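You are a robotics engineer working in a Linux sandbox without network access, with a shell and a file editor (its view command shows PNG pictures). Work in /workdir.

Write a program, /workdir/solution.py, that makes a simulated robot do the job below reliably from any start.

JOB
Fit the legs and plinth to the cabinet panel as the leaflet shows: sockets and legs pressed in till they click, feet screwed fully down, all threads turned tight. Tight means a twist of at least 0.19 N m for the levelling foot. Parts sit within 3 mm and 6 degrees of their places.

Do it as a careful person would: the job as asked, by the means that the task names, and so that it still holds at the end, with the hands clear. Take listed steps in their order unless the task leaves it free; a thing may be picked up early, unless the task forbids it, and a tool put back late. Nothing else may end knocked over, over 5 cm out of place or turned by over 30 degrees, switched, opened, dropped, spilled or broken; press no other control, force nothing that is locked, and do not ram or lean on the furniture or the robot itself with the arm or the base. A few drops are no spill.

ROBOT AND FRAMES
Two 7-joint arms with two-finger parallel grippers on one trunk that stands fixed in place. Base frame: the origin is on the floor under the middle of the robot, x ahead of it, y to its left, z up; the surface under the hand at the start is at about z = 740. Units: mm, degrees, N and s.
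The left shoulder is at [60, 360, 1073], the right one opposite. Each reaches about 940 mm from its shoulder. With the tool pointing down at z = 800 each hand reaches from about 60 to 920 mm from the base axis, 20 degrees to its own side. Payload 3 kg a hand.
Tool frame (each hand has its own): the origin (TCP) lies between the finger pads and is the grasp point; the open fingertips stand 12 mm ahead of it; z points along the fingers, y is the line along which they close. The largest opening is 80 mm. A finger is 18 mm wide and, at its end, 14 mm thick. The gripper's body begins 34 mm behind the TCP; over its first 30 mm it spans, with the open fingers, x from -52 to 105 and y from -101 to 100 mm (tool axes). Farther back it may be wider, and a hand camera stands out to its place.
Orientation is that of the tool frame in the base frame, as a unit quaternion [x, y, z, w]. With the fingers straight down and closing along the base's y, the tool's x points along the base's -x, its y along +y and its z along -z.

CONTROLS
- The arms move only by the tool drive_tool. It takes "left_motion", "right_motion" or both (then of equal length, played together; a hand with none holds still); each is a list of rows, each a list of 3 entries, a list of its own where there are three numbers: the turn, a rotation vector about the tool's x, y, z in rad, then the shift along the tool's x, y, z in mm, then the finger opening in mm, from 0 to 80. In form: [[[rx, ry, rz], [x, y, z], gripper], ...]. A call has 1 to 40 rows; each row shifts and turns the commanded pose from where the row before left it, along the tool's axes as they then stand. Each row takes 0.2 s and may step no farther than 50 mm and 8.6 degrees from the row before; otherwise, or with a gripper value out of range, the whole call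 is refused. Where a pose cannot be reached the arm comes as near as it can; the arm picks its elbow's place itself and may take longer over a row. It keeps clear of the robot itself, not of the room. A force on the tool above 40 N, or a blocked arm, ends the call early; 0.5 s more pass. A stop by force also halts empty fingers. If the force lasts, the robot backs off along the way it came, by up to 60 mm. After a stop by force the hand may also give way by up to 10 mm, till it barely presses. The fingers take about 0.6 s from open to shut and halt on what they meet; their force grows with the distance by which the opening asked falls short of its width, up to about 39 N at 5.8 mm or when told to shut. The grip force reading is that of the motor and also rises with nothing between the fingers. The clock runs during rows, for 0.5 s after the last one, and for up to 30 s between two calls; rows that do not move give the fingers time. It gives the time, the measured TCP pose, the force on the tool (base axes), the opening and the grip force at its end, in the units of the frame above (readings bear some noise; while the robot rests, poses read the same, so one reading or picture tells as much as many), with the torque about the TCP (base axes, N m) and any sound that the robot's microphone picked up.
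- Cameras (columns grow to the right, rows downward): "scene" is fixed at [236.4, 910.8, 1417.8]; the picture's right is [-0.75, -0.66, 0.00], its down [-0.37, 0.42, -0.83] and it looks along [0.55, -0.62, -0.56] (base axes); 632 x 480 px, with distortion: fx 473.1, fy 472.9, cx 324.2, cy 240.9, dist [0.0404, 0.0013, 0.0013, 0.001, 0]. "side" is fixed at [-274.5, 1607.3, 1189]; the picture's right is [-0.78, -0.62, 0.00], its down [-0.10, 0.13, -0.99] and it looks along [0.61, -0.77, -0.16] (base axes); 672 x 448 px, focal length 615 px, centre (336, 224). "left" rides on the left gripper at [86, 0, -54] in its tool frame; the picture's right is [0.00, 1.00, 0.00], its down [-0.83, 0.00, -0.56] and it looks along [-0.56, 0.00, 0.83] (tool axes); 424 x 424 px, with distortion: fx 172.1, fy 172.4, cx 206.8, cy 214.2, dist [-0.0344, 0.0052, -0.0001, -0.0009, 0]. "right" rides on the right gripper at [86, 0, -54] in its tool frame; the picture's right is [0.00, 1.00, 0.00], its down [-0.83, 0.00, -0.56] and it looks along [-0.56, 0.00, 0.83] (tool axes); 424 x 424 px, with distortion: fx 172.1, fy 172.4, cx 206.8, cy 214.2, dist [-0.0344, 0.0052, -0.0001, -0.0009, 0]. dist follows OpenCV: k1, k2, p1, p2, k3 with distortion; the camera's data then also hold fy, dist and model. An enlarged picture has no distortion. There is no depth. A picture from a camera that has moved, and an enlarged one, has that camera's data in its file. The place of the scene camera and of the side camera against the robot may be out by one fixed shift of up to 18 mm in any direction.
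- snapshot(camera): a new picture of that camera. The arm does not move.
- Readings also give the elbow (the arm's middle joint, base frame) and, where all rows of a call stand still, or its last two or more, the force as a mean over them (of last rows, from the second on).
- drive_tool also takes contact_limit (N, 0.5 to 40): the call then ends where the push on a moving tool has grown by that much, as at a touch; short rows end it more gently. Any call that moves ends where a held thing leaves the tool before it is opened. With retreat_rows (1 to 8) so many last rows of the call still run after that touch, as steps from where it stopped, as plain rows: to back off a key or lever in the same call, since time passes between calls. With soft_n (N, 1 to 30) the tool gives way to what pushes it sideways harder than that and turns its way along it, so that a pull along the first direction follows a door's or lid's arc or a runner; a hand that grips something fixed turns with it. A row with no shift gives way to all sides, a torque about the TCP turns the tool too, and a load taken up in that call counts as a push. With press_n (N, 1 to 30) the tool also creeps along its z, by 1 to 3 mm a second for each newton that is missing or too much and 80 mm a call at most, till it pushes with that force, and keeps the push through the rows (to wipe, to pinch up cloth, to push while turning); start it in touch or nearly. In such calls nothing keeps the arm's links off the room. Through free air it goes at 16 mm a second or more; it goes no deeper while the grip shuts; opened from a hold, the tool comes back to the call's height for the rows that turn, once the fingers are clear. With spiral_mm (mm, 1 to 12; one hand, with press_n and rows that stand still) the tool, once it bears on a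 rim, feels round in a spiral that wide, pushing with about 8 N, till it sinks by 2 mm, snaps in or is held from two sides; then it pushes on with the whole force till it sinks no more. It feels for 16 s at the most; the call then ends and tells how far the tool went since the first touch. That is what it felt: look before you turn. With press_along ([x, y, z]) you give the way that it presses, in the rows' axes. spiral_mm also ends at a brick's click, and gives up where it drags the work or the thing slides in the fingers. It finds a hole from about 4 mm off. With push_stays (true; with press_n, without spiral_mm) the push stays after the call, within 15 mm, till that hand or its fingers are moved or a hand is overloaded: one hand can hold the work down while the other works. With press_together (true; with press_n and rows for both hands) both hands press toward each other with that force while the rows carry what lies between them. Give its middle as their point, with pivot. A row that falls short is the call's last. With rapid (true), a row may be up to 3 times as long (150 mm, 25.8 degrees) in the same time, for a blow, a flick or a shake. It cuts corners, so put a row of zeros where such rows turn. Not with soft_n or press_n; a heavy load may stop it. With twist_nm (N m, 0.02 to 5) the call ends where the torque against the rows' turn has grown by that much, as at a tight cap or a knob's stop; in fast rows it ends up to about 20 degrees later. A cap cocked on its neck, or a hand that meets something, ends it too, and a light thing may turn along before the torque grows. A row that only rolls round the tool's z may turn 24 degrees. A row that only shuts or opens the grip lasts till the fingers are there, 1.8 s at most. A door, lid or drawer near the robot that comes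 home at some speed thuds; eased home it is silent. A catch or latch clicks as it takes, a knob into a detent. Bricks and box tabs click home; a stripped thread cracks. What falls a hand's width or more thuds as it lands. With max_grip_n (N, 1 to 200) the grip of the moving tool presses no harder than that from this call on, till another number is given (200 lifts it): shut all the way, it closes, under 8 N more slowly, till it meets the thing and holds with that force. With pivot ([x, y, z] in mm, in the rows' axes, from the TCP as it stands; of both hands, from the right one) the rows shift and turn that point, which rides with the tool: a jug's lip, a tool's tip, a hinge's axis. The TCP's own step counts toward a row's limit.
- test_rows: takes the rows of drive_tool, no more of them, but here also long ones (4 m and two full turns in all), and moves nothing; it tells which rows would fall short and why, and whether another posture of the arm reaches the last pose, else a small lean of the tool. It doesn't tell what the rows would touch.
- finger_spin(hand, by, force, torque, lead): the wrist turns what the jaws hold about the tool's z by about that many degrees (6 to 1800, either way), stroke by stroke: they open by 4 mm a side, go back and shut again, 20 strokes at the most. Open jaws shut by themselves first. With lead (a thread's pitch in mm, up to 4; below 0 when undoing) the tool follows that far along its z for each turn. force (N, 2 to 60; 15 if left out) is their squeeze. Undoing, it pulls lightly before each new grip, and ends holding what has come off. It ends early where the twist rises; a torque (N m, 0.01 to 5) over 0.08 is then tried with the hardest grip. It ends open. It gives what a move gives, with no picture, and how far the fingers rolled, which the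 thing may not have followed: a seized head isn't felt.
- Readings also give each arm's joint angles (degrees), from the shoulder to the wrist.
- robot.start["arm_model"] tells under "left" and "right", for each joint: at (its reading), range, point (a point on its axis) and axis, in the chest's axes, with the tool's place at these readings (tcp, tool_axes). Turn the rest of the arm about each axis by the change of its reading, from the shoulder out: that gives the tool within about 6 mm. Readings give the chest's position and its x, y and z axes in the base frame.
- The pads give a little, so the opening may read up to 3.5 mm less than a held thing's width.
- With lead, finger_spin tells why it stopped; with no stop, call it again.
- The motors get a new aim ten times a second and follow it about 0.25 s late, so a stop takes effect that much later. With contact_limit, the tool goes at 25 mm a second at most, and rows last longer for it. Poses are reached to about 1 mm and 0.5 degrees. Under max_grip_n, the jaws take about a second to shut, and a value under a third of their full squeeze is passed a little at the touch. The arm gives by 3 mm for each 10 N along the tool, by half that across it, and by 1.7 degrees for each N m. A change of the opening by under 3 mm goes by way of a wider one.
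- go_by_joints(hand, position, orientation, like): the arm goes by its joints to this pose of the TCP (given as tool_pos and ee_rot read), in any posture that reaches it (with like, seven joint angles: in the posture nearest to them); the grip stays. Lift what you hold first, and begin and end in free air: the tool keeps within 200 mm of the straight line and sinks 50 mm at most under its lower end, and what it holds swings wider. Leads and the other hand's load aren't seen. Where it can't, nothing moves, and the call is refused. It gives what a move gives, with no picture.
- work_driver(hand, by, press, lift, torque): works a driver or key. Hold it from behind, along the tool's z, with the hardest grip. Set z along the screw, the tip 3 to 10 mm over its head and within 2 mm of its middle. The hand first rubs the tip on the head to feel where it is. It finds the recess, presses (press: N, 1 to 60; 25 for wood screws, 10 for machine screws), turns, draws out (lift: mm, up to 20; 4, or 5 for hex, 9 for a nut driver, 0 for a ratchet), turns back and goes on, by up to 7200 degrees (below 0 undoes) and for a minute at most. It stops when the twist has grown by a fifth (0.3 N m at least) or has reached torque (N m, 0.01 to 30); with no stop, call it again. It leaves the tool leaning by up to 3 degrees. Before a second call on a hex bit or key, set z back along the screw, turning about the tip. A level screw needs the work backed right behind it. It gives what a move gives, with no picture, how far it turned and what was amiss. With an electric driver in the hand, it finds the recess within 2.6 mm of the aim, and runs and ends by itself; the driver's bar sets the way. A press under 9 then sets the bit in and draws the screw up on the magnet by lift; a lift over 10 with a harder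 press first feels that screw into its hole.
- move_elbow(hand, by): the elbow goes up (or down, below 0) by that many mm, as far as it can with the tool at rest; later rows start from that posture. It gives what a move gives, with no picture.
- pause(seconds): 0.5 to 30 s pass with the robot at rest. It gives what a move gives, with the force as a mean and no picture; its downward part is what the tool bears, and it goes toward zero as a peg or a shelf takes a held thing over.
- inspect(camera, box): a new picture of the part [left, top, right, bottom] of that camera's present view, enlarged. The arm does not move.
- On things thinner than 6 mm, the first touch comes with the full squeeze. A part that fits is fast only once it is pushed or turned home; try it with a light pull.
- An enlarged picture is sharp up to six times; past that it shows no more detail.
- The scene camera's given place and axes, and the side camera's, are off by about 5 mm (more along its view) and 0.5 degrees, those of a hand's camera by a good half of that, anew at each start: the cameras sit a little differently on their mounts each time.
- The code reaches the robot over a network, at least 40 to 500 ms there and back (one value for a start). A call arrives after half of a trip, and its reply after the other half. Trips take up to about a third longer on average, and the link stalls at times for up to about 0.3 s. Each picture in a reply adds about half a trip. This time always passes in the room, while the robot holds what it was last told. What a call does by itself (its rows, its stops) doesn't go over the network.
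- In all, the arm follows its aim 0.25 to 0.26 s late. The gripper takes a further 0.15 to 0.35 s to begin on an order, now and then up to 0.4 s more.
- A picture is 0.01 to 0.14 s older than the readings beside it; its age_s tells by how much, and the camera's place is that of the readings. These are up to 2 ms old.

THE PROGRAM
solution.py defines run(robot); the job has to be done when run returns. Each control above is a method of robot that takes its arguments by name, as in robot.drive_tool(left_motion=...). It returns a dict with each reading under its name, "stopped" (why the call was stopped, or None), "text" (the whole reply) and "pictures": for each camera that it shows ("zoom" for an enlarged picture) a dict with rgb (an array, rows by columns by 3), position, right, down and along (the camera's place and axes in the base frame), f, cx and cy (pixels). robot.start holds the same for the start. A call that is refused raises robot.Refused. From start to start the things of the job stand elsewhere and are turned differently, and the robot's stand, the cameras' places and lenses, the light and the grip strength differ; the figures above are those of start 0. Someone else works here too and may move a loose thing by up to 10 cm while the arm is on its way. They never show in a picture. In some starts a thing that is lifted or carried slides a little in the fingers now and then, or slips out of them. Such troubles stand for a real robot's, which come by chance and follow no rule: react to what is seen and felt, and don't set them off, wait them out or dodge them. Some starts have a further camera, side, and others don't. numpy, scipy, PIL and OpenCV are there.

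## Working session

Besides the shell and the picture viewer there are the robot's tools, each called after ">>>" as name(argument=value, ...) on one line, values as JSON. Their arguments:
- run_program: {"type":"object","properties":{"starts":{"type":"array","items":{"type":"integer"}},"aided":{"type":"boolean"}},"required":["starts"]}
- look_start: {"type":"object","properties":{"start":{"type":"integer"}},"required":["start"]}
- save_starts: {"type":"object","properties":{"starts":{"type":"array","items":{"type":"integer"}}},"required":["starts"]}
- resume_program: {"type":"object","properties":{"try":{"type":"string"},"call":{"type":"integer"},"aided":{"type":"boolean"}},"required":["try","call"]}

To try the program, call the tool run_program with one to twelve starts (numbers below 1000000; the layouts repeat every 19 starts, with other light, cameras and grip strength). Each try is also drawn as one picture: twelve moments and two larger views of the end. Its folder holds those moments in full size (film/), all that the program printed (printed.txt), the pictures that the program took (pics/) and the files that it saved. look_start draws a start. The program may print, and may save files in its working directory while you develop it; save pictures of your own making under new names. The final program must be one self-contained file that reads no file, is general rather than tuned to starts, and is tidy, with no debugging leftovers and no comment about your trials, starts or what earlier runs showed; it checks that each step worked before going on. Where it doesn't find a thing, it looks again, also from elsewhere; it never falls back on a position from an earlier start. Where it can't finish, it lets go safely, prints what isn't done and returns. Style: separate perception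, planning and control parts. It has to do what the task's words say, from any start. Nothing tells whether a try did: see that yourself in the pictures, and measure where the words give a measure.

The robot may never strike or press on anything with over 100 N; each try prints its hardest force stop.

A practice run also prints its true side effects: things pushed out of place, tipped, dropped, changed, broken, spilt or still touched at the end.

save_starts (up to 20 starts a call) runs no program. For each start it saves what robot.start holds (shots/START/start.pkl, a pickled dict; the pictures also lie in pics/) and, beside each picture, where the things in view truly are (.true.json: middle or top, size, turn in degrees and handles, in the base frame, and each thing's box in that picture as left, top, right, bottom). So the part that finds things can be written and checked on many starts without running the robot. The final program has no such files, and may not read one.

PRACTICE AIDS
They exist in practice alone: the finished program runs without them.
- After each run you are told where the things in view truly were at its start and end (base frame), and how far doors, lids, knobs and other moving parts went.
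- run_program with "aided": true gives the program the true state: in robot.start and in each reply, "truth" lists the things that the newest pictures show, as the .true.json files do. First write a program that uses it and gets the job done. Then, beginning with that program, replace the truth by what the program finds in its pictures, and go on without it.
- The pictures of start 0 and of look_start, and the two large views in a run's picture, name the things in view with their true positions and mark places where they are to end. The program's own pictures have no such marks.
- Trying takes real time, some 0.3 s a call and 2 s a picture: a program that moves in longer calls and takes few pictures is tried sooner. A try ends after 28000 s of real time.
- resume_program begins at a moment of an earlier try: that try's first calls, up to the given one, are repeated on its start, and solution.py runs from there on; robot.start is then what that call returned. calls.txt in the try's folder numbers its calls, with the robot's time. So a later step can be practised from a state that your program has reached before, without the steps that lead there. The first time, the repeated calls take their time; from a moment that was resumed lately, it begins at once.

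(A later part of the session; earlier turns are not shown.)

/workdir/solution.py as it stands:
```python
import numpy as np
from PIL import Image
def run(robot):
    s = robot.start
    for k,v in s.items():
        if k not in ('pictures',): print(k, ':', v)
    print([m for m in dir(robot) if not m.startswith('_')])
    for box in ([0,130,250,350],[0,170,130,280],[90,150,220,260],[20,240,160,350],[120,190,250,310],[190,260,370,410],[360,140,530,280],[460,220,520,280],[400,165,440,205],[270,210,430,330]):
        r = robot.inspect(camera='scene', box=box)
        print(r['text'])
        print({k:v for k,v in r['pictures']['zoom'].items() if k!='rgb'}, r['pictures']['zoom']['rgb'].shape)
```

View /workdir/runs/002_start0/pics/001_zoom.png

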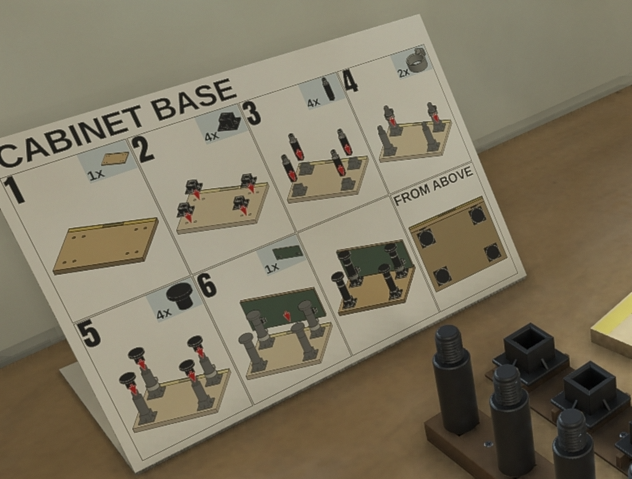

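View /workdir/runs/002_start0/pics/003_zoom.png

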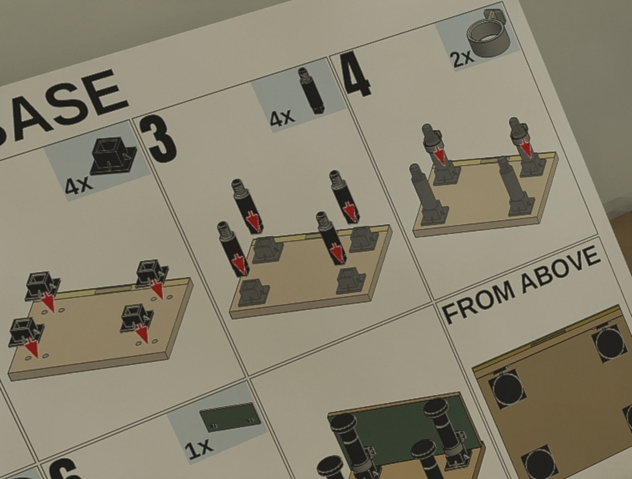

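View /workdir/runs/002_start0/pics/004_zoom.png

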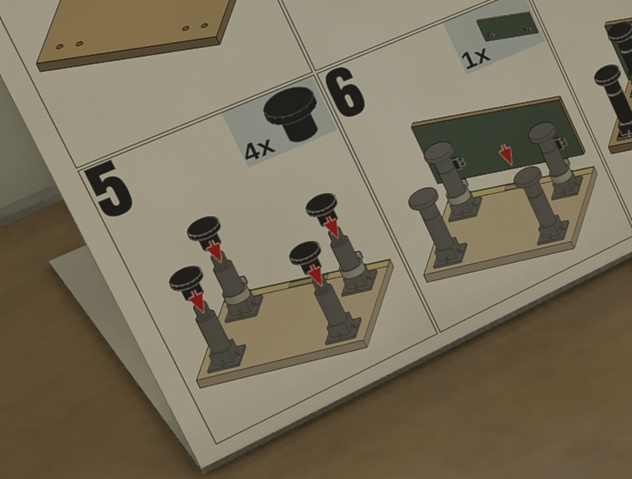

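View /workdir/runs/002_start0/pics/006_zoom.png

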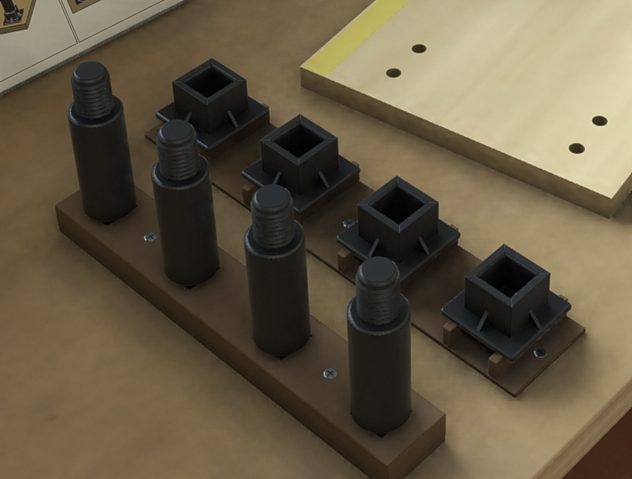

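View /workdir/runs/002_start0/pics/007_zoom.png

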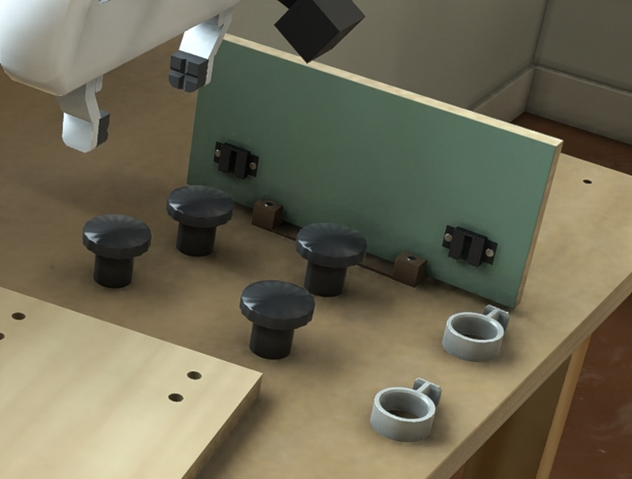

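View /workdir/runs/002_start0/film.png

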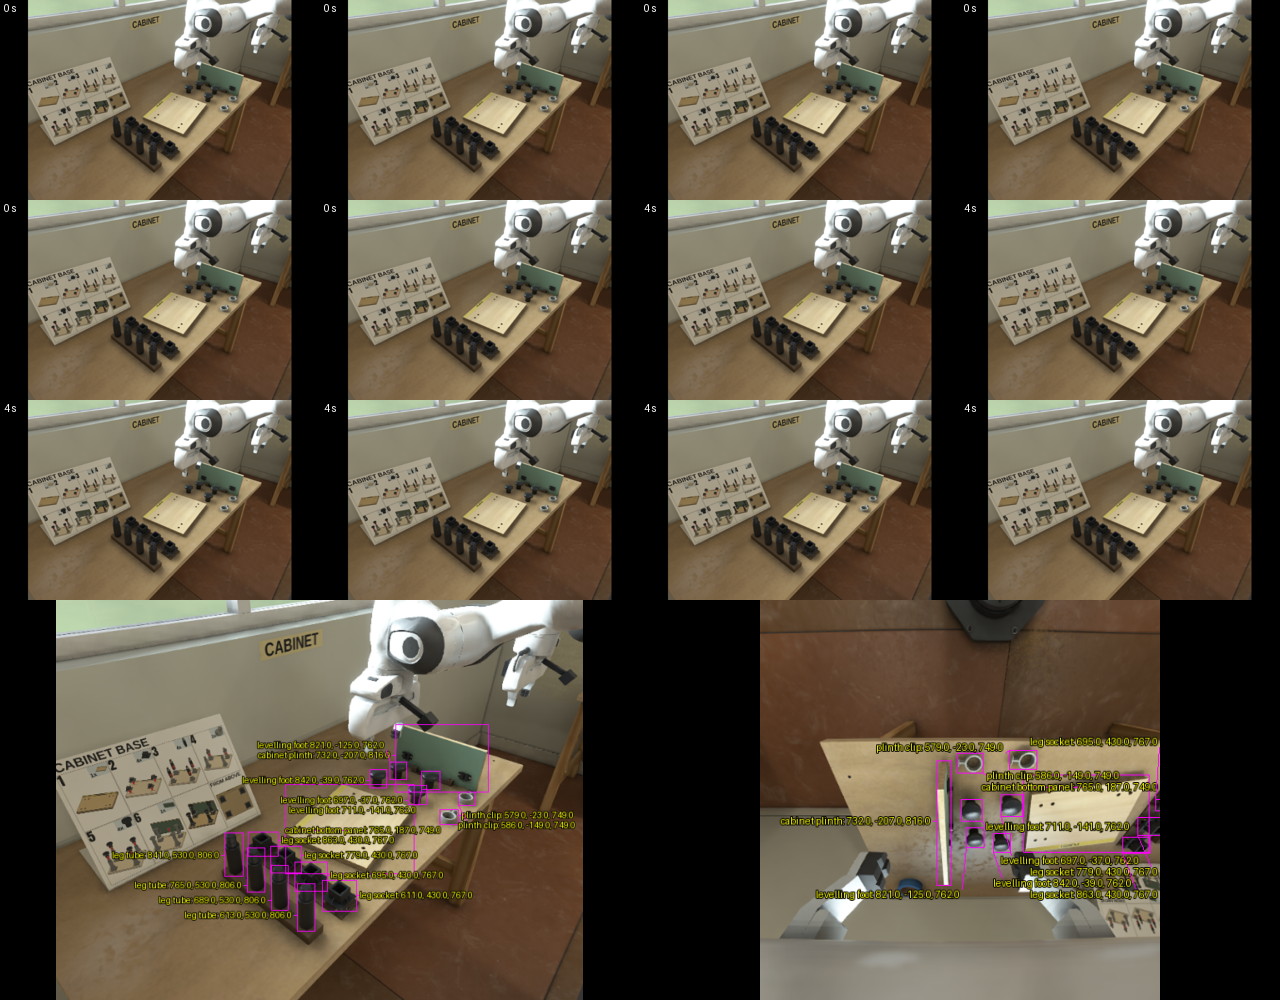

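```bash
cd /workdir; cat > /tmp/m.py <<'EOF'
import pickle, numpy as np, cv2, json
np.set_printoptions(suppress=True, precision=1, linewidth=200)
ims={'scene':[], 'left':[], 'right':[]}
for s in range(19):
    d=pickle.load(open(f'shots/{s}/start.pkl','rb'))
    print('---',s, d['left_tool_pos'], d['right_tool_pos'], d['chest position'], list(d['pictures']), d['left_ee_rot'], d['right_ee_rot'])
    for c in ('scene','left'):
        p=d['pictures'][c]; print('   ',c,p['rgb'].shape,p['position'],round(p['f']),p.get('dist'),p.get('model'))
    T={}
    for c in d['pictures']:
        for t in json.load(open(f'shots/{s}/pics/000_{c}.true.json'))['things']:
            T[(t['name'],tuple(t['centre']))]=t
    names=sorted(set(k[0] for k in T))
    for n in names:
        print('   ',n,[ (*[int(v) for v in t['centre']],int(t['yaw'])) for k,t in T.items() if k[0]==n], [t['size'] for k,t in T.items() if k[0]==n][0])
    for c in ims:
        im=cv2.resize(d['pictures'][c]['rgb'],(480,360) if c=='scene' else (380,380),interpolation=cv2.INTER_AREA)[:,:,::-1].copy()
        cv2.putText(im,str(s),(5,20),0,0.7,(0,255,255),2); ims[c].append(im)
for c in ims:
    L=ims[c]+[ims[c][0]*0]
    n=4 if c=='scene' else 5
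    cv2.imwrite(f'/tmp/{c}.jpg',np.vstack([np.hstack(L[i:i+n]) for i in range(0,20,n)]))
EOF
python3 /tmp/m.py
```

```text
--- 0 [655.0, 245.3, 1058.3] [534.6, -188.2, 1069.6] [-0.1, 0.0, 1072.9] ['scene', 'right', 'left', 'side'] [0.0, 1.0, 0.0, 0.0] [0.0, 1.0, 0.0, 0.0]
    scene (480, 632, 3) [ 236.4  910.8 1417.8] 473 [0. 0. 0. 0. 0.] radial
    left (424, 424, 3) [ 568.4  245.2 1112.2] 172 [-0.  0. -0. -0.  0.] radial
    cabinet bottom panel [(765, 187, 749, -80)] [300.0, 240.0, 18.0]
    cabinet plinth [(732, -207, 816, -90)] [18.0, 300.0, 140.0]
    leg socket [(611, 430, 767, -90), (695, 430, 767, -90), (779, 430, 767, -90), (863, 430, 767, -90)] [54.0, 54.0, 41.0]
    leg tube [(613, 530, 806, -90), (689, 530, 806, -90), (765, 530, 806, -90), (841, 530, 806, -90)] [32.0, 32.0, 123.0]
    levelling foot [(697, -37, 762, -77), (711, -141, 762, -85), (842, -39, 762, -101), (821, -125, 762, -77)] [54.0, 54.0, 44.0]
    plinth clip [(579, -23, 749, -91), (586, -149, 749, -93)] [58.0, 42.0, 18.0]
--- 1 [599.7, 212.8, 1079.7] [596.4, -243.1, 1023.3] [0.1, 0.0, 1073.0] ['scene', 'right', 'left', 'side'] [0.0, 1.0, 0.0, 0.0] [0.0, 1.0, 0.0, 0.0]
    scene (480, 632, 3) [ 185.4  803.8 1424.2] 471 [0. 0. 0. 0. 0.] radial
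    left (424, 424, 3) [ 513.4  213.  1133.7] 172 [-0.  0. -0. -0.  0.] radial
    cabinet bottom panel [(797, 197, 749, -83)] [300.0, 240.0, 18.0]
    cabinet plinth [(732, -207, 816, -90)] [18.0, 300.0, 140.0]
    leg socket [(611, 430, 767, -90), (695, 430, 767, -90), (779, 430, 767, -90), (863, 430, 767, -90)] [54.0, 54.0, 41.0]
    leg tube [(613, 530, 806, -90), (689, 530, 806, -90), (765, 530, 806, -90), (841, 530, 806, -90)] [32.0, 32.0, 123.0]
    levelling foot [(594, 101, 762, -82), (687, -21, 762, -90), (816, -23, 762, -88), (898, -105, 762, -127)] [54.0, 54.0, 44.0]
    plinth clip [(588, -37, 749, -70), (590, -133, 749, -101)] [58.0, 42.0, 18.0]
--- 2 [555.4, 290.2, 1020.1] [507.5, -250.5, 979.2] [0.1, 0.0, 1073.1] ['scene', 'right', 'left', 'side'] [0.0, 1.0, 0.0, 0.0] [0.0, 1.0, 0.0, 0.0]
    scene (480, 632, 3) [ 477.   998.5 1392.2] 572 [0. 0. 0. 0. 0.] radial
    left (424, 424, 3) [ 468.7  290.  1073.5] 172 [-0.  0. -0. -0.  0.] radial
    cabinet bottom panel [(737, 215, 749, -97)] [300.0, 240.0, 18.0]
    cabinet plinth [(732, -207, 816, -90)] [18.0, 300.0, 140.0]
    leg socket [(611, 430, 767, -90), (695, 430, 767, -90), (779, 430, 767, -90), (863, 430, 767, -90)] [54.0, 54.0, 41.0]
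    leg tube [(613, 530, 806, -90), (689, 530, 806, -90), (765, 530, 806, -90), (841, 530, 806, -90)] [32.0, 32.0, 123.0]
    levelling foot [(711, -35, 762, -125), (700, -127, 762, -82), (791, -39, 762, -89), (872, -106, 762, -117)] [54.0, 54.0, 44.0]
    plinth clip [(587, -17, 749, -76), (589, -142, 749, -101)] [58.0, 42.0, 18.0]
--- 3 [510.7, 209.5, 1087.9] [542.6, -180.2, 1078.4] [0.0, 0.0, 1073.1] ['scene', 'right', 'left', 'side'] [0.0, 1.0, 0.0, 0.0] [0.0, 1.0, 0.0, 0.0]
    scene (480, 632, 3) [ 600.9 1032.  1426.2] 544 [0. 0. 0. 0. 0.] radial
    left (424, 424, 3) [ 424.7  209.5 1141.7] 172 [-0.  0. -0. -0.  0.] radial
    cabinet bottom panel [(760, 213, 749, -96)] [300.0, 240.0, 18.0]
    cabinet plinth [(732, -207, 816, -90)] [18.0, 300.0, 140.0]
    leg socket [(611, 430, 767, -90), (695, 430, 767, -90), (779, 430, 767, -90), (863, 430, 767, -90)] [54.0, 54.0, 41.0]
    leg tube [(613, 530, 806, -90), (689, 530, 806, -90), (765, 530, 806, -90), (841, 530, 806, -90)] [32.0, 32.0, 123.0]
    levelling foot [(694, -13, 762, -105), (714, -95, 762, -85), (779, -7, 762, -112), (866, -140, 762, -73)] [54.0, 54.0, 44.0]
    plinth clip [(606, -37, 749, -70), (620, -128, 749, -82)] [58.0, 42.0, 18.0]
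--- 4 [625.2, 280.4, 1052.5] [506.0, -189.9, 983.3] [0.0, -0.0, 1073.0] ['scene', 'right', 'left', 'side'] [0.0, 1.0, 0.0, 0.0] [0.0, 1.0, 0.0, 0.0]
    scene (480, 632, 3) [ 262.6  729.7 1489.2] 497 [0. 0. 0. 0. 0.] radial
    left (424, 424, 3) [ 539.1  280.  1105.9] 172 [-0.  0. -0. -0.  0.] radial
    cabinet bottom panel [(738, 176, 749, -89)] [300.0, 240.0, 18.0]
    cabinet plinth [(732, -207, 816, -90)] [18.0, 300.0, 140.0]
    leg socket [(611, 430, 767, -90), (695, 430, 767, -90), (779, 430, 767, -90), (863, 430, 767, -90)] [54.0, 54.0, 41.0]
    leg tube [(613, 530, 806, -90), (689, 530, 806, -90), (765, 530, 806, -90), (841, 530, 806, -90)] [32.0, 32.0, 123.0]
    levelling foot [(685, -23, 762, -92), (688, -98, 762, -79), (770, -30, 762, -86), (835, -146, 762, -70)] [54.0, 54.0, 44.0]
    plinth clip [(577, -4, 749, -87), (610, -89, 749, -74)] [58.0, 42.0, 18.0]
--- 5 [573.4, 284.4, 1006.9] [520.3, -249.8, 1002.9] [-0.0, -0.3, 1072.9] ['scene', 'right', 'left', 'side'] [0.0, 1.0, 0.0, 0.0] [0.0, 1.0, 0.0, 0.0]
    scene (480, 632, 3) [1019.5  895.9 1467.8] 414 [0. 0. 0. 0. 0.] radial
    left (424, 424, 3) [ 487.4  284.1 1060.4] 172 [-0.  0. -0. -0.  0.] radial
    cabinet bottom panel [(800, 189, 749, -96)] [300.0, 240.0, 18.0]
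    cabinet plinth [(732, -207, 816, -90)] [18.0, 300.0, 140.0]
    leg socket [(611, 430, 767, -90), (695, 430, 767, -90), (779, 430, 767, -90), (863, 430, 767, -90)] [54.0, 54.0, 41.0]
    leg tube [(613, 530, 806, -90), (689, 530, 806, -90), (765, 530, 806, -90), (841, 530, 806, -90)] [32.0, 32.0, 123.0]
    levelling foot [(603, 105, 762, -70), (720, -124, 762, -94), (716, -26, 762, -95), (904, -130, 762, -56)] [54.0, 54.0, 44.0]
    plinth clip [(585, -5, 749, -107), (595, -138, 749, -62)] [58.0, 42.0, 18.0]
--- 6 [552.7, 211.4, 1062.8] [639.1, -262.8, 1049.3] [-0.1, -0.1, 1073.1] ['scene', 'right', 'left', 'side'] [0.0, 1.0, 0.0, 0.0] [0.0, 1.0, 0.0, 0.0]
    scene (480, 632, 3) [  97.5  759.5 1408.7] 461 [0. 0. 0. 0. 0.] radial
    left (424, 424, 3) [ 466.8  211.5 1116.4] 172 [-0.  0. -0. -0.  0.] radial
    cabinet bottom panel [(805, 175, 749, -89)] [300.0, 240.0, 18.0]
    cabinet plinth [(732, -207, 816, -90)] [18.0, 300.0, 140.0]
    leg socket [(611, 430, 767, -90), (695, 430, 767, -90), (779, 430, 767, -90), (863, 430, 767, -90)] [54.0, 54.0, 41.0]
    leg tube [(613, 530, 806, -90), (689, 530, 806, -90), (765, 530, 806, -90), (841, 530, 806, -90)] [32.0, 32.0, 123.0]
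    levelling foot [(697, -29, 762, -107), (710, -126, 762, -91), (780, -34, 762, -101), (891, -44, 762, -71)] [54.0, 54.0, 44.0]
    plinth clip [(600, 77, 749, -128), (598, -38, 749, -100)] [58.0, 42.0, 18.0]
--- 7 [563.7, 196.9, 1052.9] [478.4, -250.1, 979.9] [0.1, -0.1, 1073.1] ['scene', 'right', 'left', 'side'] [0.0, 1.0, 0.0, 0.0] [0.0, 1.0, 0.0, 0.0]
    scene (480, 632, 3) [ 566.5  955.4 1408.6] 509 [0. 0. 0. 0. 0.] radial
    left (424, 424, 3) [ 477.3  197.3 1106.5] 172 [-0.  0. -0. -0.  0.] radial
    cabinet bottom panel [(788, 216, 749, -100)] [300.0, 240.0, 18.0]
    cabinet plinth [(732, -207, 816, -90)] [18.0, 300.0, 140.0]
    leg socket [(611, 430, 767, -90), (695, 430, 767, -90), (779, 430, 767, -90), (863, 430, 767, -90)] [54.0, 54.0, 41.0]
    leg tube [(613, 530, 806, -90), (689, 530, 806, -90), (765, 530, 806, -90), (841, 530, 806, -90)] [32.0, 32.0, 123.0]
    levelling foot [(695, -40, 762, -90), (680, -131, 762, -97), (827, -29, 762, -85), (841, -113, 762, -86)] [54.0, 54.0, 44.0]
    plinth clip [(619, -12, 749, -119), (602, -142, 749, -104)] [58.0, 42.0, 18.0]
--- 8 [546.3, 253.6, 1069.7] [552.5, -221.2, 1050.0] [0.0, -0.0, 1073.0] ['scene', 'right', 'left', 'side'] [0.0, 1.0, 0.0, 0.0] [0.0, 1.0, 0.0, 0.0]
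    scene (480, 632, 3) [ 630.   876.6 1667.3] 498 [0. 0. 0. 0. 0.] radial
    left (424, 424, 3) [ 460.2  253.3 1123.5] 172 [-0.  0. -0. -0.  0.] radial
    cabinet bottom panel [(810, 202, 749, -82)] [300.0, 240.0, 18.0]
    cabinet plinth [(732, -207, 816, -90)] [18.0, 300.0, 140.0]
    leg socket [(611, 430, 767, -90), (695, 430, 767, -90), (779, 430, 767, -90), (863, 430, 767, -90)] [54.0, 54.0, 41.0]
    leg tube [(613, 530, 806, -90), (689, 530, 806, -90), (765, 530, 806, -90), (841, 530, 806, -90)] [32.0, 32.0, 123.0]
    levelling foot [(611, 74, 762, -111), (681, -134, 762, -103), (800, -23, 762, -75), (693, -38, 762, -87)] [54.0, 54.0, 44.0]
    plinth clip [(589, -8, 749, -90), (575, -117, 749, -88)] [58.0, 42.0, 18.0]
--- 9 [561.8, 273.7, 1086.7] [589.8, -194.3, 1002.6] [-0.1, 0.0, 1073.2] ['scene', 'right', 'left', 'side'] [0.0, 1.0, 0.0, 0.0] [0.0, 1.0, 0.0, 0.0]
    scene (480, 632, 3) [ 503.5  900.4 1537.6] 500 [0. 0. 0. 0. 0.] radial
    left (424, 424, 3) [ 475.1  273.6 1140.1] 172 [-0.  0. -0. -0.  0.] radial
    cabinet bottom panel [(717, 208, 749, -101)] [300.0, 240.0, 18.0]
    cabinet plinth [(732, -207, 816, -90)] [18.0, 300.0, 140.0]
    leg socket [(611, 430, 767, -90), (695, 430, 767, -90), (779, 430, 767, -90), (863, 430, 767, -90)] [54.0, 54.0, 41.0]
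    leg tube [(613, 530, 806, -90), (689, 530, 806, -90), (765, 530, 806, -90), (841, 530, 806, -90)] [32.0, 32.0, 123.0]
    levelling foot [(718, -20, 762, -92), (696, -131, 762, -105), (792, -14, 762, -84), (887, -17, 762, -94)] [54.0, 54.0, 44.0]
    plinth clip [(634, -14, 749, -93), (616, -117, 749, -91)] [58.0, 42.0, 18.0]
--- 10 [542.0, 225.6, 1000.7] [598.7, -293.1, 985.4] [-0.1, 0.0, 1072.9] ['scene', 'right', 'left', 'side'] [0.0, 1.0, 0.0, 0.0] [0.0, 1.0, 0.0, 0.0]
    scene (480, 632, 3) [ 565.1 1024.9 1432.1] 556 [0. 0. 0. 0. 0.] radial
    left (424, 424, 3) [ 456.2  225.9 1054.5] 172 [-0.  0. -0. -0.  0.] radial
    cabinet bottom panel [(778, 227, 749, -85)] [300.0, 240.0, 18.0]
    cabinet plinth [(732, -207, 816, -90)] [18.0, 300.0, 140.0]
    leg socket [(611, 430, 767, -90), (695, 430, 767, -90), (779, 430, 767, -90), (863, 430, 767, -90)] [54.0, 54.0, 41.0]
    leg tube [(613, 530, 806, -90), (689, 530, 806, -90), (765, 530, 806, -90), (841, 530, 806, -90)] [32.0, 32.0, 123.0]
    levelling foot [(707, 19, 762, -78), (720, -139, 762, -95), (868, -50, 762, -76), (742, -61, 762, -93)] [54.0, 54.0, 44.0]
    plinth clip [(592, -29, 749, -65), (623, -126, 749, -97)] [58.0, 42.0, 18.0]
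--- 11 [495.2, 176.9, 1078.1] [618.9, -293.3, 1008.4] [-0.1, -0.0, 1072.9] ['scene', 'right', 'left', 'side'] [0.0, 1.0, 0.0, 0.0] [0.0, 1.0, 0.0, 0.0]
    scene (480, 632, 3) [ 418.9  755.  1599.3] 492 [0. 0. 0. 0. 0.] radial
    left (424, 424, 3) [ 408.9  176.9 1131.8] 172 [-0.  0. -0. -0.  0.] radial
    cabinet bottom panel [(759, 192, 749, -76)] [300.0, 240.0, 18.0]
    cabinet plinth [(732, -207, 816, -90)] [18.0, 300.0, 140.0]
    leg socket [(611, 430, 767, -90), (695, 430, 767, -90), (779, 430, 767, -90), (863, 430, 767, -90)] [54.0, 54.0, 41.0]
    leg tube [(613, 530, 806, -90), (689, 530, 806, -90), (765, 530, 806, -90), (841, 530, 806, -90)] [32.0, 32.0, 123.0]
    levelling foot [(701, -37, 762, -83), (686, -133, 762, -73), (793, -32, 762, -93), (878, -143, 762, -88)] [54.0, 54.0, 44.0]
    plinth clip [(614, -32, 749, -105), (611, -141, 749, -91)] [58.0, 42.0, 18.0]
--- 12 [465.8, 238.7, 1084.9] [644.1, -215.9, 1001.0] [0.1, -0.0, 1073.1] ['scene', 'right', 'left', 'side'] [0.0, 1.0, 0.0, 0.0] [0.0, 1.0, 0.0, 0.0]
    scene (480, 632, 3) [ 368.4  576.1 1644.9] 467 [0. 0. 0. 0. 0.] radial
    left (424, 424, 3) [ 379.3  238.6 1138.6] 172 [-0.  0. -0. -0.  0.] radial
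    cabinet bottom panel [(795, 231, 749, -90)] [300.0, 240.0, 18.0]
    cabinet plinth [(732, -207, 816, -90)] [18.0, 300.0, 140.0]
    leg socket [(611, 430, 767, -90), (695, 430, 767, -90), (779, 430, 767, -90), (863, 430, 767, -90)] [54.0, 54.0, 41.0]
    leg tube [(613, 530, 806, -90), (689, 530, 806, -90), (765, 530, 806, -90), (841, 530, 806, -90)] [32.0, 32.0, 123.0]
    levelling foot [(705, -19, 762, -91), (713, -123, 762, -111), (842, 23, 762, -93), (873, -63, 762, -86)] [54.0, 54.0, 44.0]
    plinth clip [(604, 92, 749, -90), (606, -17, 749, -93)] [58.0, 42.0, 18.0]
--- 13 [588.2, 190.2, 1010.0] [604.5, -205.9, 1025.7] [0.1, 0.1, 1072.9] ['scene', 'right', 'left', 'side'] [0.0, 1.0, 0.0, 0.0] [0.0, 1.0, 0.0, 0.0]
    scene (480, 632, 3) [ 159.1  700.2 1406.8] 484 [0. 0. 0. 0. 0.] radial
    left (424, 424, 3) [ 501.8  190.7 1063.7] 172 [-0.  0. -0. -0.  0.] radial
    cabinet bottom panel [(762, 216, 749, -85)] [300.0, 240.0, 18.0]
    cabinet plinth [(732, -207, 816, -90)] [18.0, 300.0, 140.0]
    leg socket [(611, 430, 767, -90), (695, 430, 767, -90), (779, 430, 767, -90), (863, 430, 767, -90)] [54.0, 54.0, 41.0]
    leg tube [(613, 530, 806, -90), (689, 530, 806, -90), (765, 530, 806, -90), (841, 530, 806, -90)] [32.0, 32.0, 123.0]
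    levelling foot [(710, -21, 762, -101), (700, -132, 762, -111), (869, 2, 762, -112), (803, -144, 762, -116)] [54.0, 54.0, 44.0]
    plinth clip [(605, -16, 749, -84), (599, -135, 749, -78)] [58.0, 42.0, 18.0]
--- 14 [598.8, 242.4, 996.2] [605.4, -318.9, 1061.6] [-0.2, -0.0, 1072.9] ['scene', 'right', 'left', 'side'] [0.0, 1.0, 0.0, 0.0] [0.0, 1.0, 0.0, 0.0]
    scene (480, 632, 3) [ 617.9  967.2 1463.7] 514 [0. 0. 0. 0. 0.] radial
    left (424, 424, 3) [ 513.3  242.3 1049.8] 172 [-0.  0. -0. -0.  0.] radial
    cabinet bottom panel [(797, 216, 749, -93)] [300.0, 240.0, 18.0]
    cabinet plinth [(732, -207, 816, -90)] [18.0, 300.0, 140.0]
    leg socket [(611, 430, 767, -90), (695, 430, 767, -90), (779, 430, 767, -90), (863, 430, 767, -90)] [54.0, 54.0, 41.0]
    leg tube [(613, 530, 806, -90), (689, 530, 806, -90), (765, 530, 806, -90), (841, 530, 806, -90)] [32.0, 32.0, 123.0]
    levelling foot [(700, -38, 762, -105), (716, -115, 762, -91), (816, -35, 762, -102), (810, -124, 762, -96)] [54.0, 54.0, 44.0]
    plinth clip [(595, -13, 749, -115), (644, -128, 749, -87)] [58.0, 42.0, 18.0]
--- 15 [628.5, 220.3, 1076.6] [467.5, -224.9, 1045.1] [-0.2, 0.2, 1073.1] ['scene', 'right', 'left', 'side'] [0.0, 1.0, 0.0, 0.0] [0.0, 1.0, 0.0, 0.0]
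    scene (480, 632, 3) [ 578.1 -501.2 1569.1] 461 [0. 0. 0. 0. 0.] radial
    left (424, 424, 3) [ 542.   220.8 1130.3] 172 [-0.  0. -0. -0.  0.] radial
    cabinet bottom panel [(775, 194, 749, -77)] [300.0, 240.0, 18.0]
    cabinet plinth [(732, -207, 816, -90)] [18.0, 300.0, 140.0]
    leg socket [(611, 430, 767, -90), (695, 430, 767, -90), (779, 430, 767, -90), (863, 430, 767, -90)] [54.0, 54.0, 41.0]
    leg tube [(613, 530, 806, -90), (689, 530, 806, -90), (765, 530, 806, -90), (841, 530, 806, -90)] [32.0, 32.0, 123.0]
    levelling foot [(680, -28, 762, -95), (698, -112, 762, -83), (805, -35, 762, -70), (892, -73, 762, -119)] [54.0, 54.0, 44.0]
    plinth clip [(595, -29, 749, -94), (614, -126, 749, -100)] [58.0, 42.0, 18.0]
--- 16 [518.5, 157.9, 1068.4] [508.8, -199.0, 1083.9] [-0.2, -0.0, 1073.0] ['scene', 'right', 'left', 'side'] [0.0, 1.0, 0.0, 0.0] [0.0, 1.0, 0.0, 0.0]
    scene (480, 632, 3) [ 317.7  905.3 1464.5] 481 [0. 0. 0. 0. 0.] radial
    left (424, 424, 3) [ 432.1  158.2 1122. ] 172 [-0.  0. -0. -0.  0.] radial
    cabinet bottom panel [(741, 190, 749, -98)] [300.0, 240.0, 18.0]
    cabinet plinth [(732, -207, 816, -90)] [18.0, 300.0, 140.0]
    leg socket [(611, 430, 767, -90), (695, 430, 767, -90), (779, 430, 767, -90), (863, 430, 767, -90)] [54.0, 54.0, 41.0]
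    leg tube [(613, 530, 806, -90), (689, 530, 806, -90), (765, 530, 806, -90), (841, 530, 806, -90)] [32.0, 32.0, 123.0]
    levelling foot [(706, -34, 762, -66), (706, -124, 762, -72), (871, -28, 762, -118), (862, -135, 762, -96)] [54.0, 54.0, 44.0]
    plinth clip [(578, -42, 749, -87), (599, -135, 749, -77)] [58.0, 42.0, 18.0]
--- 17 [556.2, 231.8, 1040.2] [517.5, -178.1, 1081.4] [-0.1, -0.0, 1072.9] ['scene', 'right', 'left', 'side'] [0.0, 1.0, 0.0, 0.0] [0.0, 1.0, 0.0, 0.0]
    scene (480, 632, 3) [ 604.   785.6 1601.2] 447 [0. 0. 0. 0. 0.] radial
    left (424, 424, 3) [ 470.   231.5 1094. ] 172 [-0.  0. -0. -0.  0.] radial
    cabinet bottom panel [(762, 203, 749, -107)] [300.0, 240.0, 18.0]
    cabinet plinth [(732, -207, 816, -90)] [18.0, 300.0, 140.0]
    leg socket [(611, 430, 767, -90), (695, 430, 767, -90), (779, 430, 767, -90), (863, 430, 767, -90)] [54.0, 54.0, 41.0]
    leg tube [(613, 530, 806, -90), (689, 530, 806, -90), (765, 530, 806, -90), (841, 530, 806, -90)] [32.0, 32.0, 123.0]
    levelling foot [(680, -20, 762, -89), (678, -142, 762, -96), (833, -30, 762, -101), (877, -125, 762, -85)] [54.0, 54.0, 44.0]
    plinth clip [(746, -109, 749, -90), (593, -96, 749, -104)] [58.0, 42.0, 18.0]
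--- 18 [617.1, 307.0, 1065.1] [610.1, -248.7, 1048.6] [0.1, 0.0, 1073.0] ['scene', 'right', 'left', 'side'] [0.0, 1.0, 0.0, 0.0] [0.0, 1.0, 0.0, 0.0]
    scene (480, 632, 3) [1169.7  462.4 1683.8] 410 [0. 0. 0. 0. 0.] radial
    left (424, 424, 3) [ 530.8  306.6 1118.5] 172 [-0.  0. -0. -0.  0.] radial
    cabinet bottom panel [(748, 188, 749, -81)] [300.0, 240.0, 18.0]
    cabinet plinth [(732, -207, 816, -90)] [18.0, 300.0, 140.0]
    leg socket [(611, 430, 767, -90), (695, 430, 767, -90), (779, 430, 767, -90), (863, 430, 767, -90)] [54.0, 54.0, 41.0]
    leg tube [(613, 530, 806, -90), (689, 530, 806, -90), (765, 530, 806, -90), (841, 530, 806, -90)] [32.0, 32.0, 123.0]
    levelling foot [(708, -34, 762, -72), (690, -122, 762, -99), (823, -27, 762, -86), (789, -122, 762, -66)] [54.0, 54.0, 44.0]
    plinth clip [(619, -47, 749, -96), (579, -147, 749, -98)] [58.0, 42.0, 18.0]
```

View /tmp/scene.jpg

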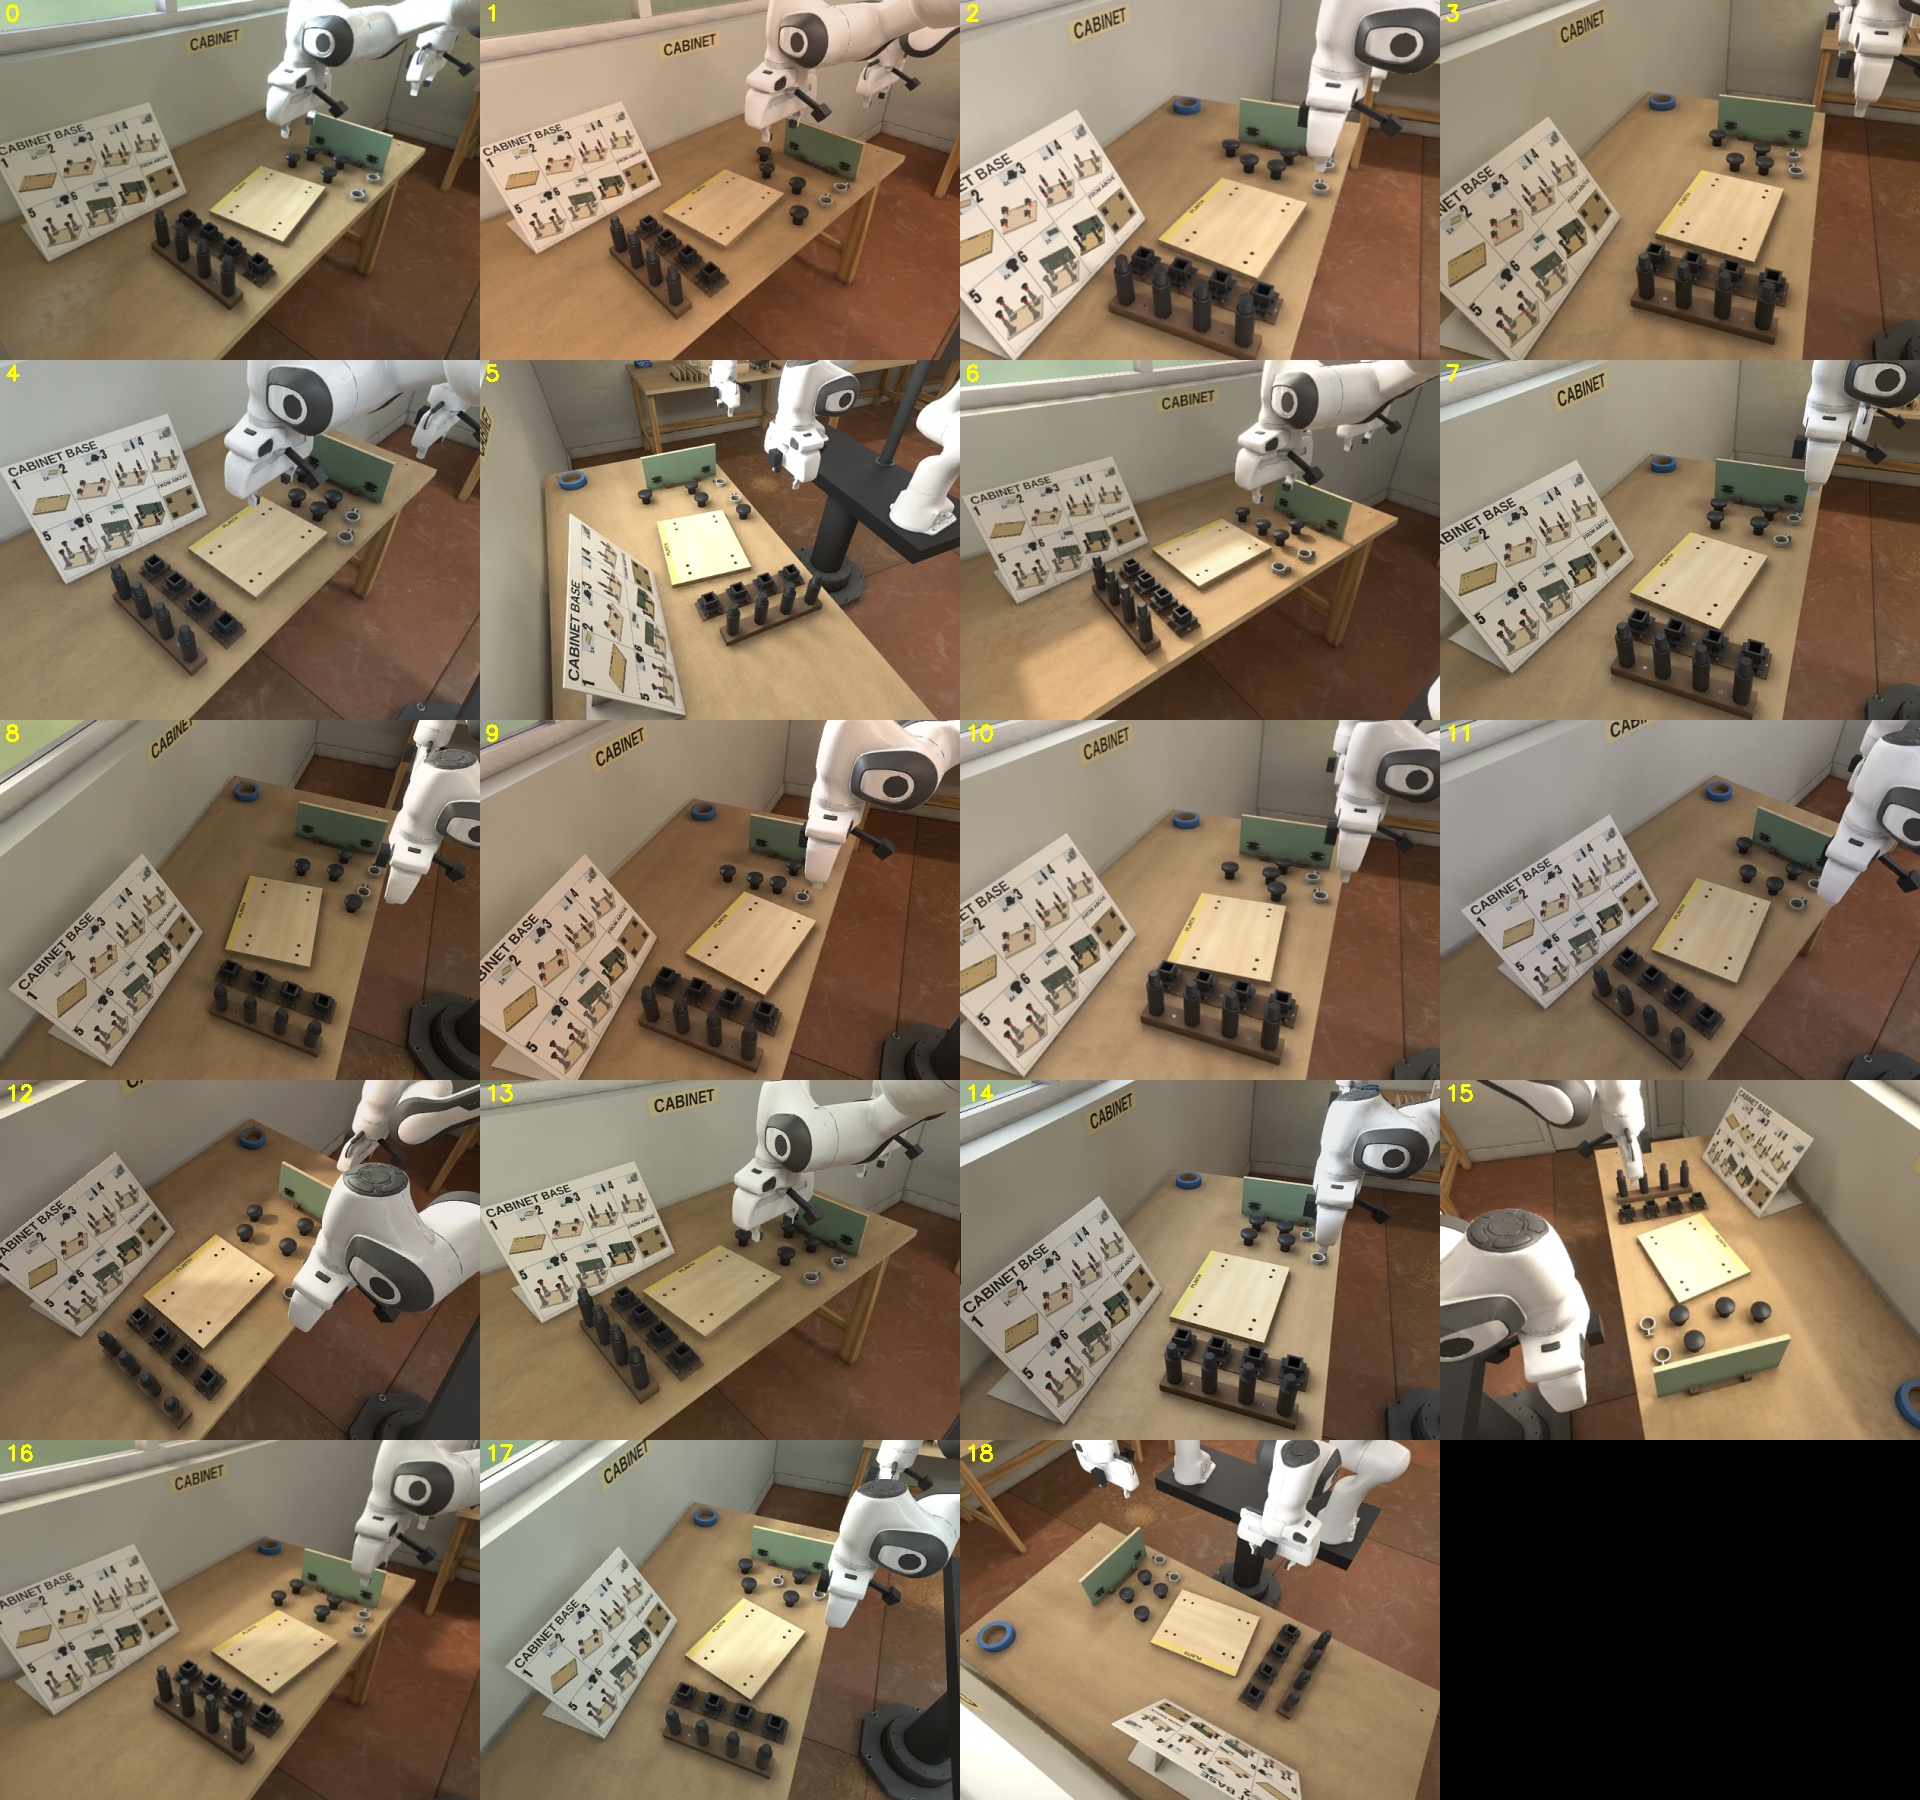

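```bash
mkdir -p /workdir/dev; cd /workdir/dev; cat > x0.py <<'EOF'
import time
import numpy as np
from scipy.spatial.transform import Rotation as Rot
np.set_printoptions(suppress=True, precision=2, linewidth=200)
def down(yaw=0.0, tilt=0.0):
    return Rot.from_euler('z', yaw, degrees=True) * Rot.from_euler('y', -tilt, degrees=True) * Rot.from_quat([0,1,0,0])
class X:
    def __init__(s, robot):
        s.r = robot; s.last = robot.start; s.grip={'left':80,'right':80}
    def pose(s, h):
        return np.array(s.last[h+'_tool_pos']), Rot.from_quat(s.last[h+'_ee_rot'])
    def call(s, name, **k):
        t=time.time()
        r = getattr(s.r, name)(**k)
        if 'left_tool_pos' in r or 'right_tool_pos' in r: s.last = {**s.last, **r}
        s.dt=time.time()-t
        return r
    def rows(s, h, pts, step=45, astep=8):
        p, R = s.pose(h); rows=[]
        for q, Q in pts:
            q=np.array(q,float)
            rv=(R.inv()*Q).as_rotvec()
            n=int(max(1,np.ceil(np.linalg.norm(q-p)/step),np.ceil(np.degrees(np.linalg.norm(rv))/astep)))
            d=(q-p)/n
            for i in range(n):
                rows.append([list(map(float,rv/n)), list(map(float,R.inv().apply(d))), s.grip[h]])
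                R=R*Rot.from_rotvec(rv/n)
            p=q
        return rows
    def go(s, h, p, R=None, step=45, **k):
        if R is None: R=s.pose(h)[1]
        r=s.call('drive_tool', **{h+'_motion':s.rows(h,[(p,R)],step)}, **k)
        q,Q=s.pose(h)
        print('go',h,np.array(p),'err',q-p,np.degrees((Q*R.inv()).as_rotvec()),'F',r[h+'_force'],r['stopped'],list(r.get('pictures',{})),'t',r['clock'],round(s.dt,1), r[h+'_joint angles'])
        return r
EOF
cat > e1.py <<'EOF'
def run(robot):
    x=X(robot)
    for h,p,R in [('left',[863,430,790],down()),('left',[850,430,790],down()),('left',[890,100,900],down()),('right',[900,-130,780],down(15,30)),('right',[900,-130,780],down(15,0))]:
        r=robot.test_rows(**{h+'_motion':x.rows(h,[(p,R)],500,90)})
        print(r)
    r=x.go('left',[611,430,900],down())
    print(r['text'])
    x.call('snapshot',camera='left'); print(x.dt)
    x.go('left',[611,430,900],down(90))
    x.go('left',[611,430,830],down(0))
    x.go('left',[660,430,830],down(0))
    x.go('left',[660,430,1000],down(0))
    x.go('left',[760,200,1000],down(0))
    x.go('right',[600,-30,900],down(0))
    x.go('right',[600,-30,800],down(0))
    x.go('right',[600,-30,1000],down(0))
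EOF
cat x0.py e1.py > ../solution.py
```

```text
(no output)
```

>>> run_program(starts=[0])

```text
start 0: the program ran to its end; ended at 19 s after 15 calls; force stops 0; side effects: none; picture: runs/003_start0/film.png
truly, at the start (base frame, mm): cabinet bottom panel middle [765.0, 187.0, 749.0], turned -80.0 degrees; plinth clip middle [579.0, -23.0, 749.0], turned -91.0 degrees; plinth clip middle [586.0, -149.0, 749.0], turned -93.0 degrees; cabinet plinth middle [732.0, -207.0, 816.0], turned -90.0 degrees; leg socket middle [611.0, 430.0, 767.0], turned -90.0 degrees; leg tube middle [613.0, 530.0, 806.0], turned -90.0 degrees; levelling foot middle [697.0, -37.0, 762.0], turned -77.0 degrees; leg socket middle [695.0, 430.0, 767.0], turned -90.0 degrees; leg tube middle [689.0, 530.0, 806.0], turned -90.0 degrees; levelling foot middle [711.0, -141.0, 762.0], turned -85.0 degrees; leg socket middle [779.0, 430.0, 767.0], turned -90.0 degrees; leg tube middle [765.0, 530.0, 806.0], turned -90.0 degrees; levelling foot middle [842.0, -39.0, 762.0], turned -101.0 degrees; leg socket middle [863.0, 430.0, 767.0], turned -90.0 degrees; leg tube middle [841.0, 530.0, 806.0], turned -90.0 degrees; levelling foot middle [821.0, -125.0, 762.0], turned -77.0 degrees
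truly, at the end (base frame, mm): cabinet bottom panel middle [765.0, 187.0, 749.0], turned -80.0 degrees; plinth clip middle [579.0, -23.0, 749.0], turned -91.0 degrees; plinth clip middle [586.0, -149.0, 749.0], turned -93.0 degrees; cabinet plinth middle [732.0, -207.0, 816.0], turned -90.0 degrees; leg socket middle [611.0, 430.0, 767.0], turned -90.0 degrees; leg tube middle [613.0, 530.0, 806.0], turned -90.0 degrees; levelling foot middle [697.0, -37.0, 762.0], turned -77.0 degrees; leg socket middle [695.0, 430.0, 767.0], turned -90.0 degrees; leg tube middle [689.0, 530.0, 806.0], turned -90.0 degrees; levelling foot middle [711.0, -141.0, 762.0], turned -85.0 degrees; leg socket middle [779.0, 430.0, 767.0], turned -90.0 degrees; leg tube middle [765.0, 530.0, 806.0], turned -90.0 degrees; levelling foot middle [842.0, -39.0, 762.0], turned -101.0 degrees; leg socket middle [863.0, 430.0, 767.0], turned -90.0 degrees; leg tube middle [841.0, 530.0, 806.0], turned -90.0 degrees; levelling foot middle [821.0, -125.0, 762.0], turned -77.0 degrees
': None, 'text': 'every row is in reach', 'every row is in reach': '', 'pictures': {}}
{'stopped': None, 'text': 'right hand would fall short: row 1 (row 1: the arm is stretched; short by 84.0 mm and 3.0 degrees; no clear posture reaches the last pose from here)', 'right hand would fall short': 'row 1 (row 1: the arm is stretched; short by 84.0 mm and 3.0 degrees; no clear posture reaches the last pose from here)', 'pictures': {}}
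go left [611 430 900] err [-1.7 -0.1  0.3] [-0.11  0.    0.  ] F [-1.1, -0.4, 0.5] None [] t 3.0 0.7 [-4.8, 15.2, -2.5, 126.3, 1.3, 38.5, -8.2]
clock: 3.0
left_tool_pos: [609.3, 429.9, 900.3]
left_ee_rot: [0.0, 1.0, -0.001, 0.0]
left_force: [-1.1, -0.4, 0.5]
left_moment: [0.03, -0.04, 0.01]
left_width: 80.3
left_grasp_force: 0.0
left_joint angles: [-4.8, 15.2, -2.5, 126.3, 1.3, 38.5, -8.2]
left_elbow: [220.4, 378.5, 1358.0]
right_tool_pos: [534.4, -188.4, 1069.6]
right_ee_rot: [0.0, 1.0, 0.0, 0.0]
right_force: [-0.2, -0.1, 0.9]
right_moment: [0.01, -0.02, 0.02]
right_width: 79.9
right_grasp_force: 0.0
right_joint angles: [14.0, -7.1, 5.7, 127.0, 0.8, 60.1, 19.3]
right_elbow: [96.6, -340.7, 1397.5]
left joints allow a turn about the tool's z of: [210.0, -160.0]
chest position: [-0.3, -0.2, 1072.9]
chest axes: [[1.0, 0.0001, 0.0002], [-0.0001, 1.0, 0.0002], [-0.0002, -0.0002, 1.0]]
1.1012353897094727
go left [611 430 900] err [1.4 0.3 0.6] [-0.   -0.    0.16] F [0.7, 0.4, 1.0] None [] t 6.6 1.1 [7.2, 16.0, -14.5, 125.6, 6.3, 38.9, 78.6]
go left [611 430 830] err [0.8 0.5 2.4] [ 0.8  -0.34 -0.34] F [-0.7, -0.2, 5.6] None [] t 9.7 1.7 [-7.6, 23.7, 0.4, 126.1, -1.8, 29.8, -6.1]
go left [660 430 830] err [-1.3  0.3 -5.4] [-0.57  0.57  0.34] F [-0.1, -0.4, 0.3] None [] t 10.8 0.6 [-8.0, 30.7, 1.3, 114.9, -0.2, 35.1, -6.5]
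go left [ 660  430 1000] err [-2.1  0.1  1.4] [ 0.   -0.11 -0.11] F [0.1, 0.2, -0.5] None [] t 12.4 1.2 [-7.9, 13.1, 1.2, 112.1, -0.3, 54.7, -6.6]
go left [ 760  200 1000] err [ 2.9 -1.3  0.8] [0.11 0.   0.  ] F [-0.4, 0.4, 1.2] None [] t 14.3 1.1 [8.2, 35.0, 6.5, 78.6, -4.2, 66.6, 15.1]
go right [600 -30 900] err [ 0.9  1.7 -1. ] [-0.23  0.23  0.  ] F [-0.1, 0.1, 0.0] None [] t 16.2 0.7 [22.5, 27.2, 9.7, 107.7, -6.2, 45.8, 35.6]
go right [600 -30 800] err [-0.2 -0.2  1.2] [ 0.23 -0.23  0.  ] F [0.1, -0.2, 0.9] None [] t 17.5 0.5 [23.6, 37.4, 7.9, 107.9, -8.2, 34.9, 36.7]
go right [ 600  -30 1000] err [-1.3 -1.  -0.3] [ 0.   -0.11  0.  ] F [-0.2, 0.0, 0.5] None [] t 19.2 1.1 [21.9, 18.3, 10.5, 105.2, -4.0, 56.7, 34.0]
```

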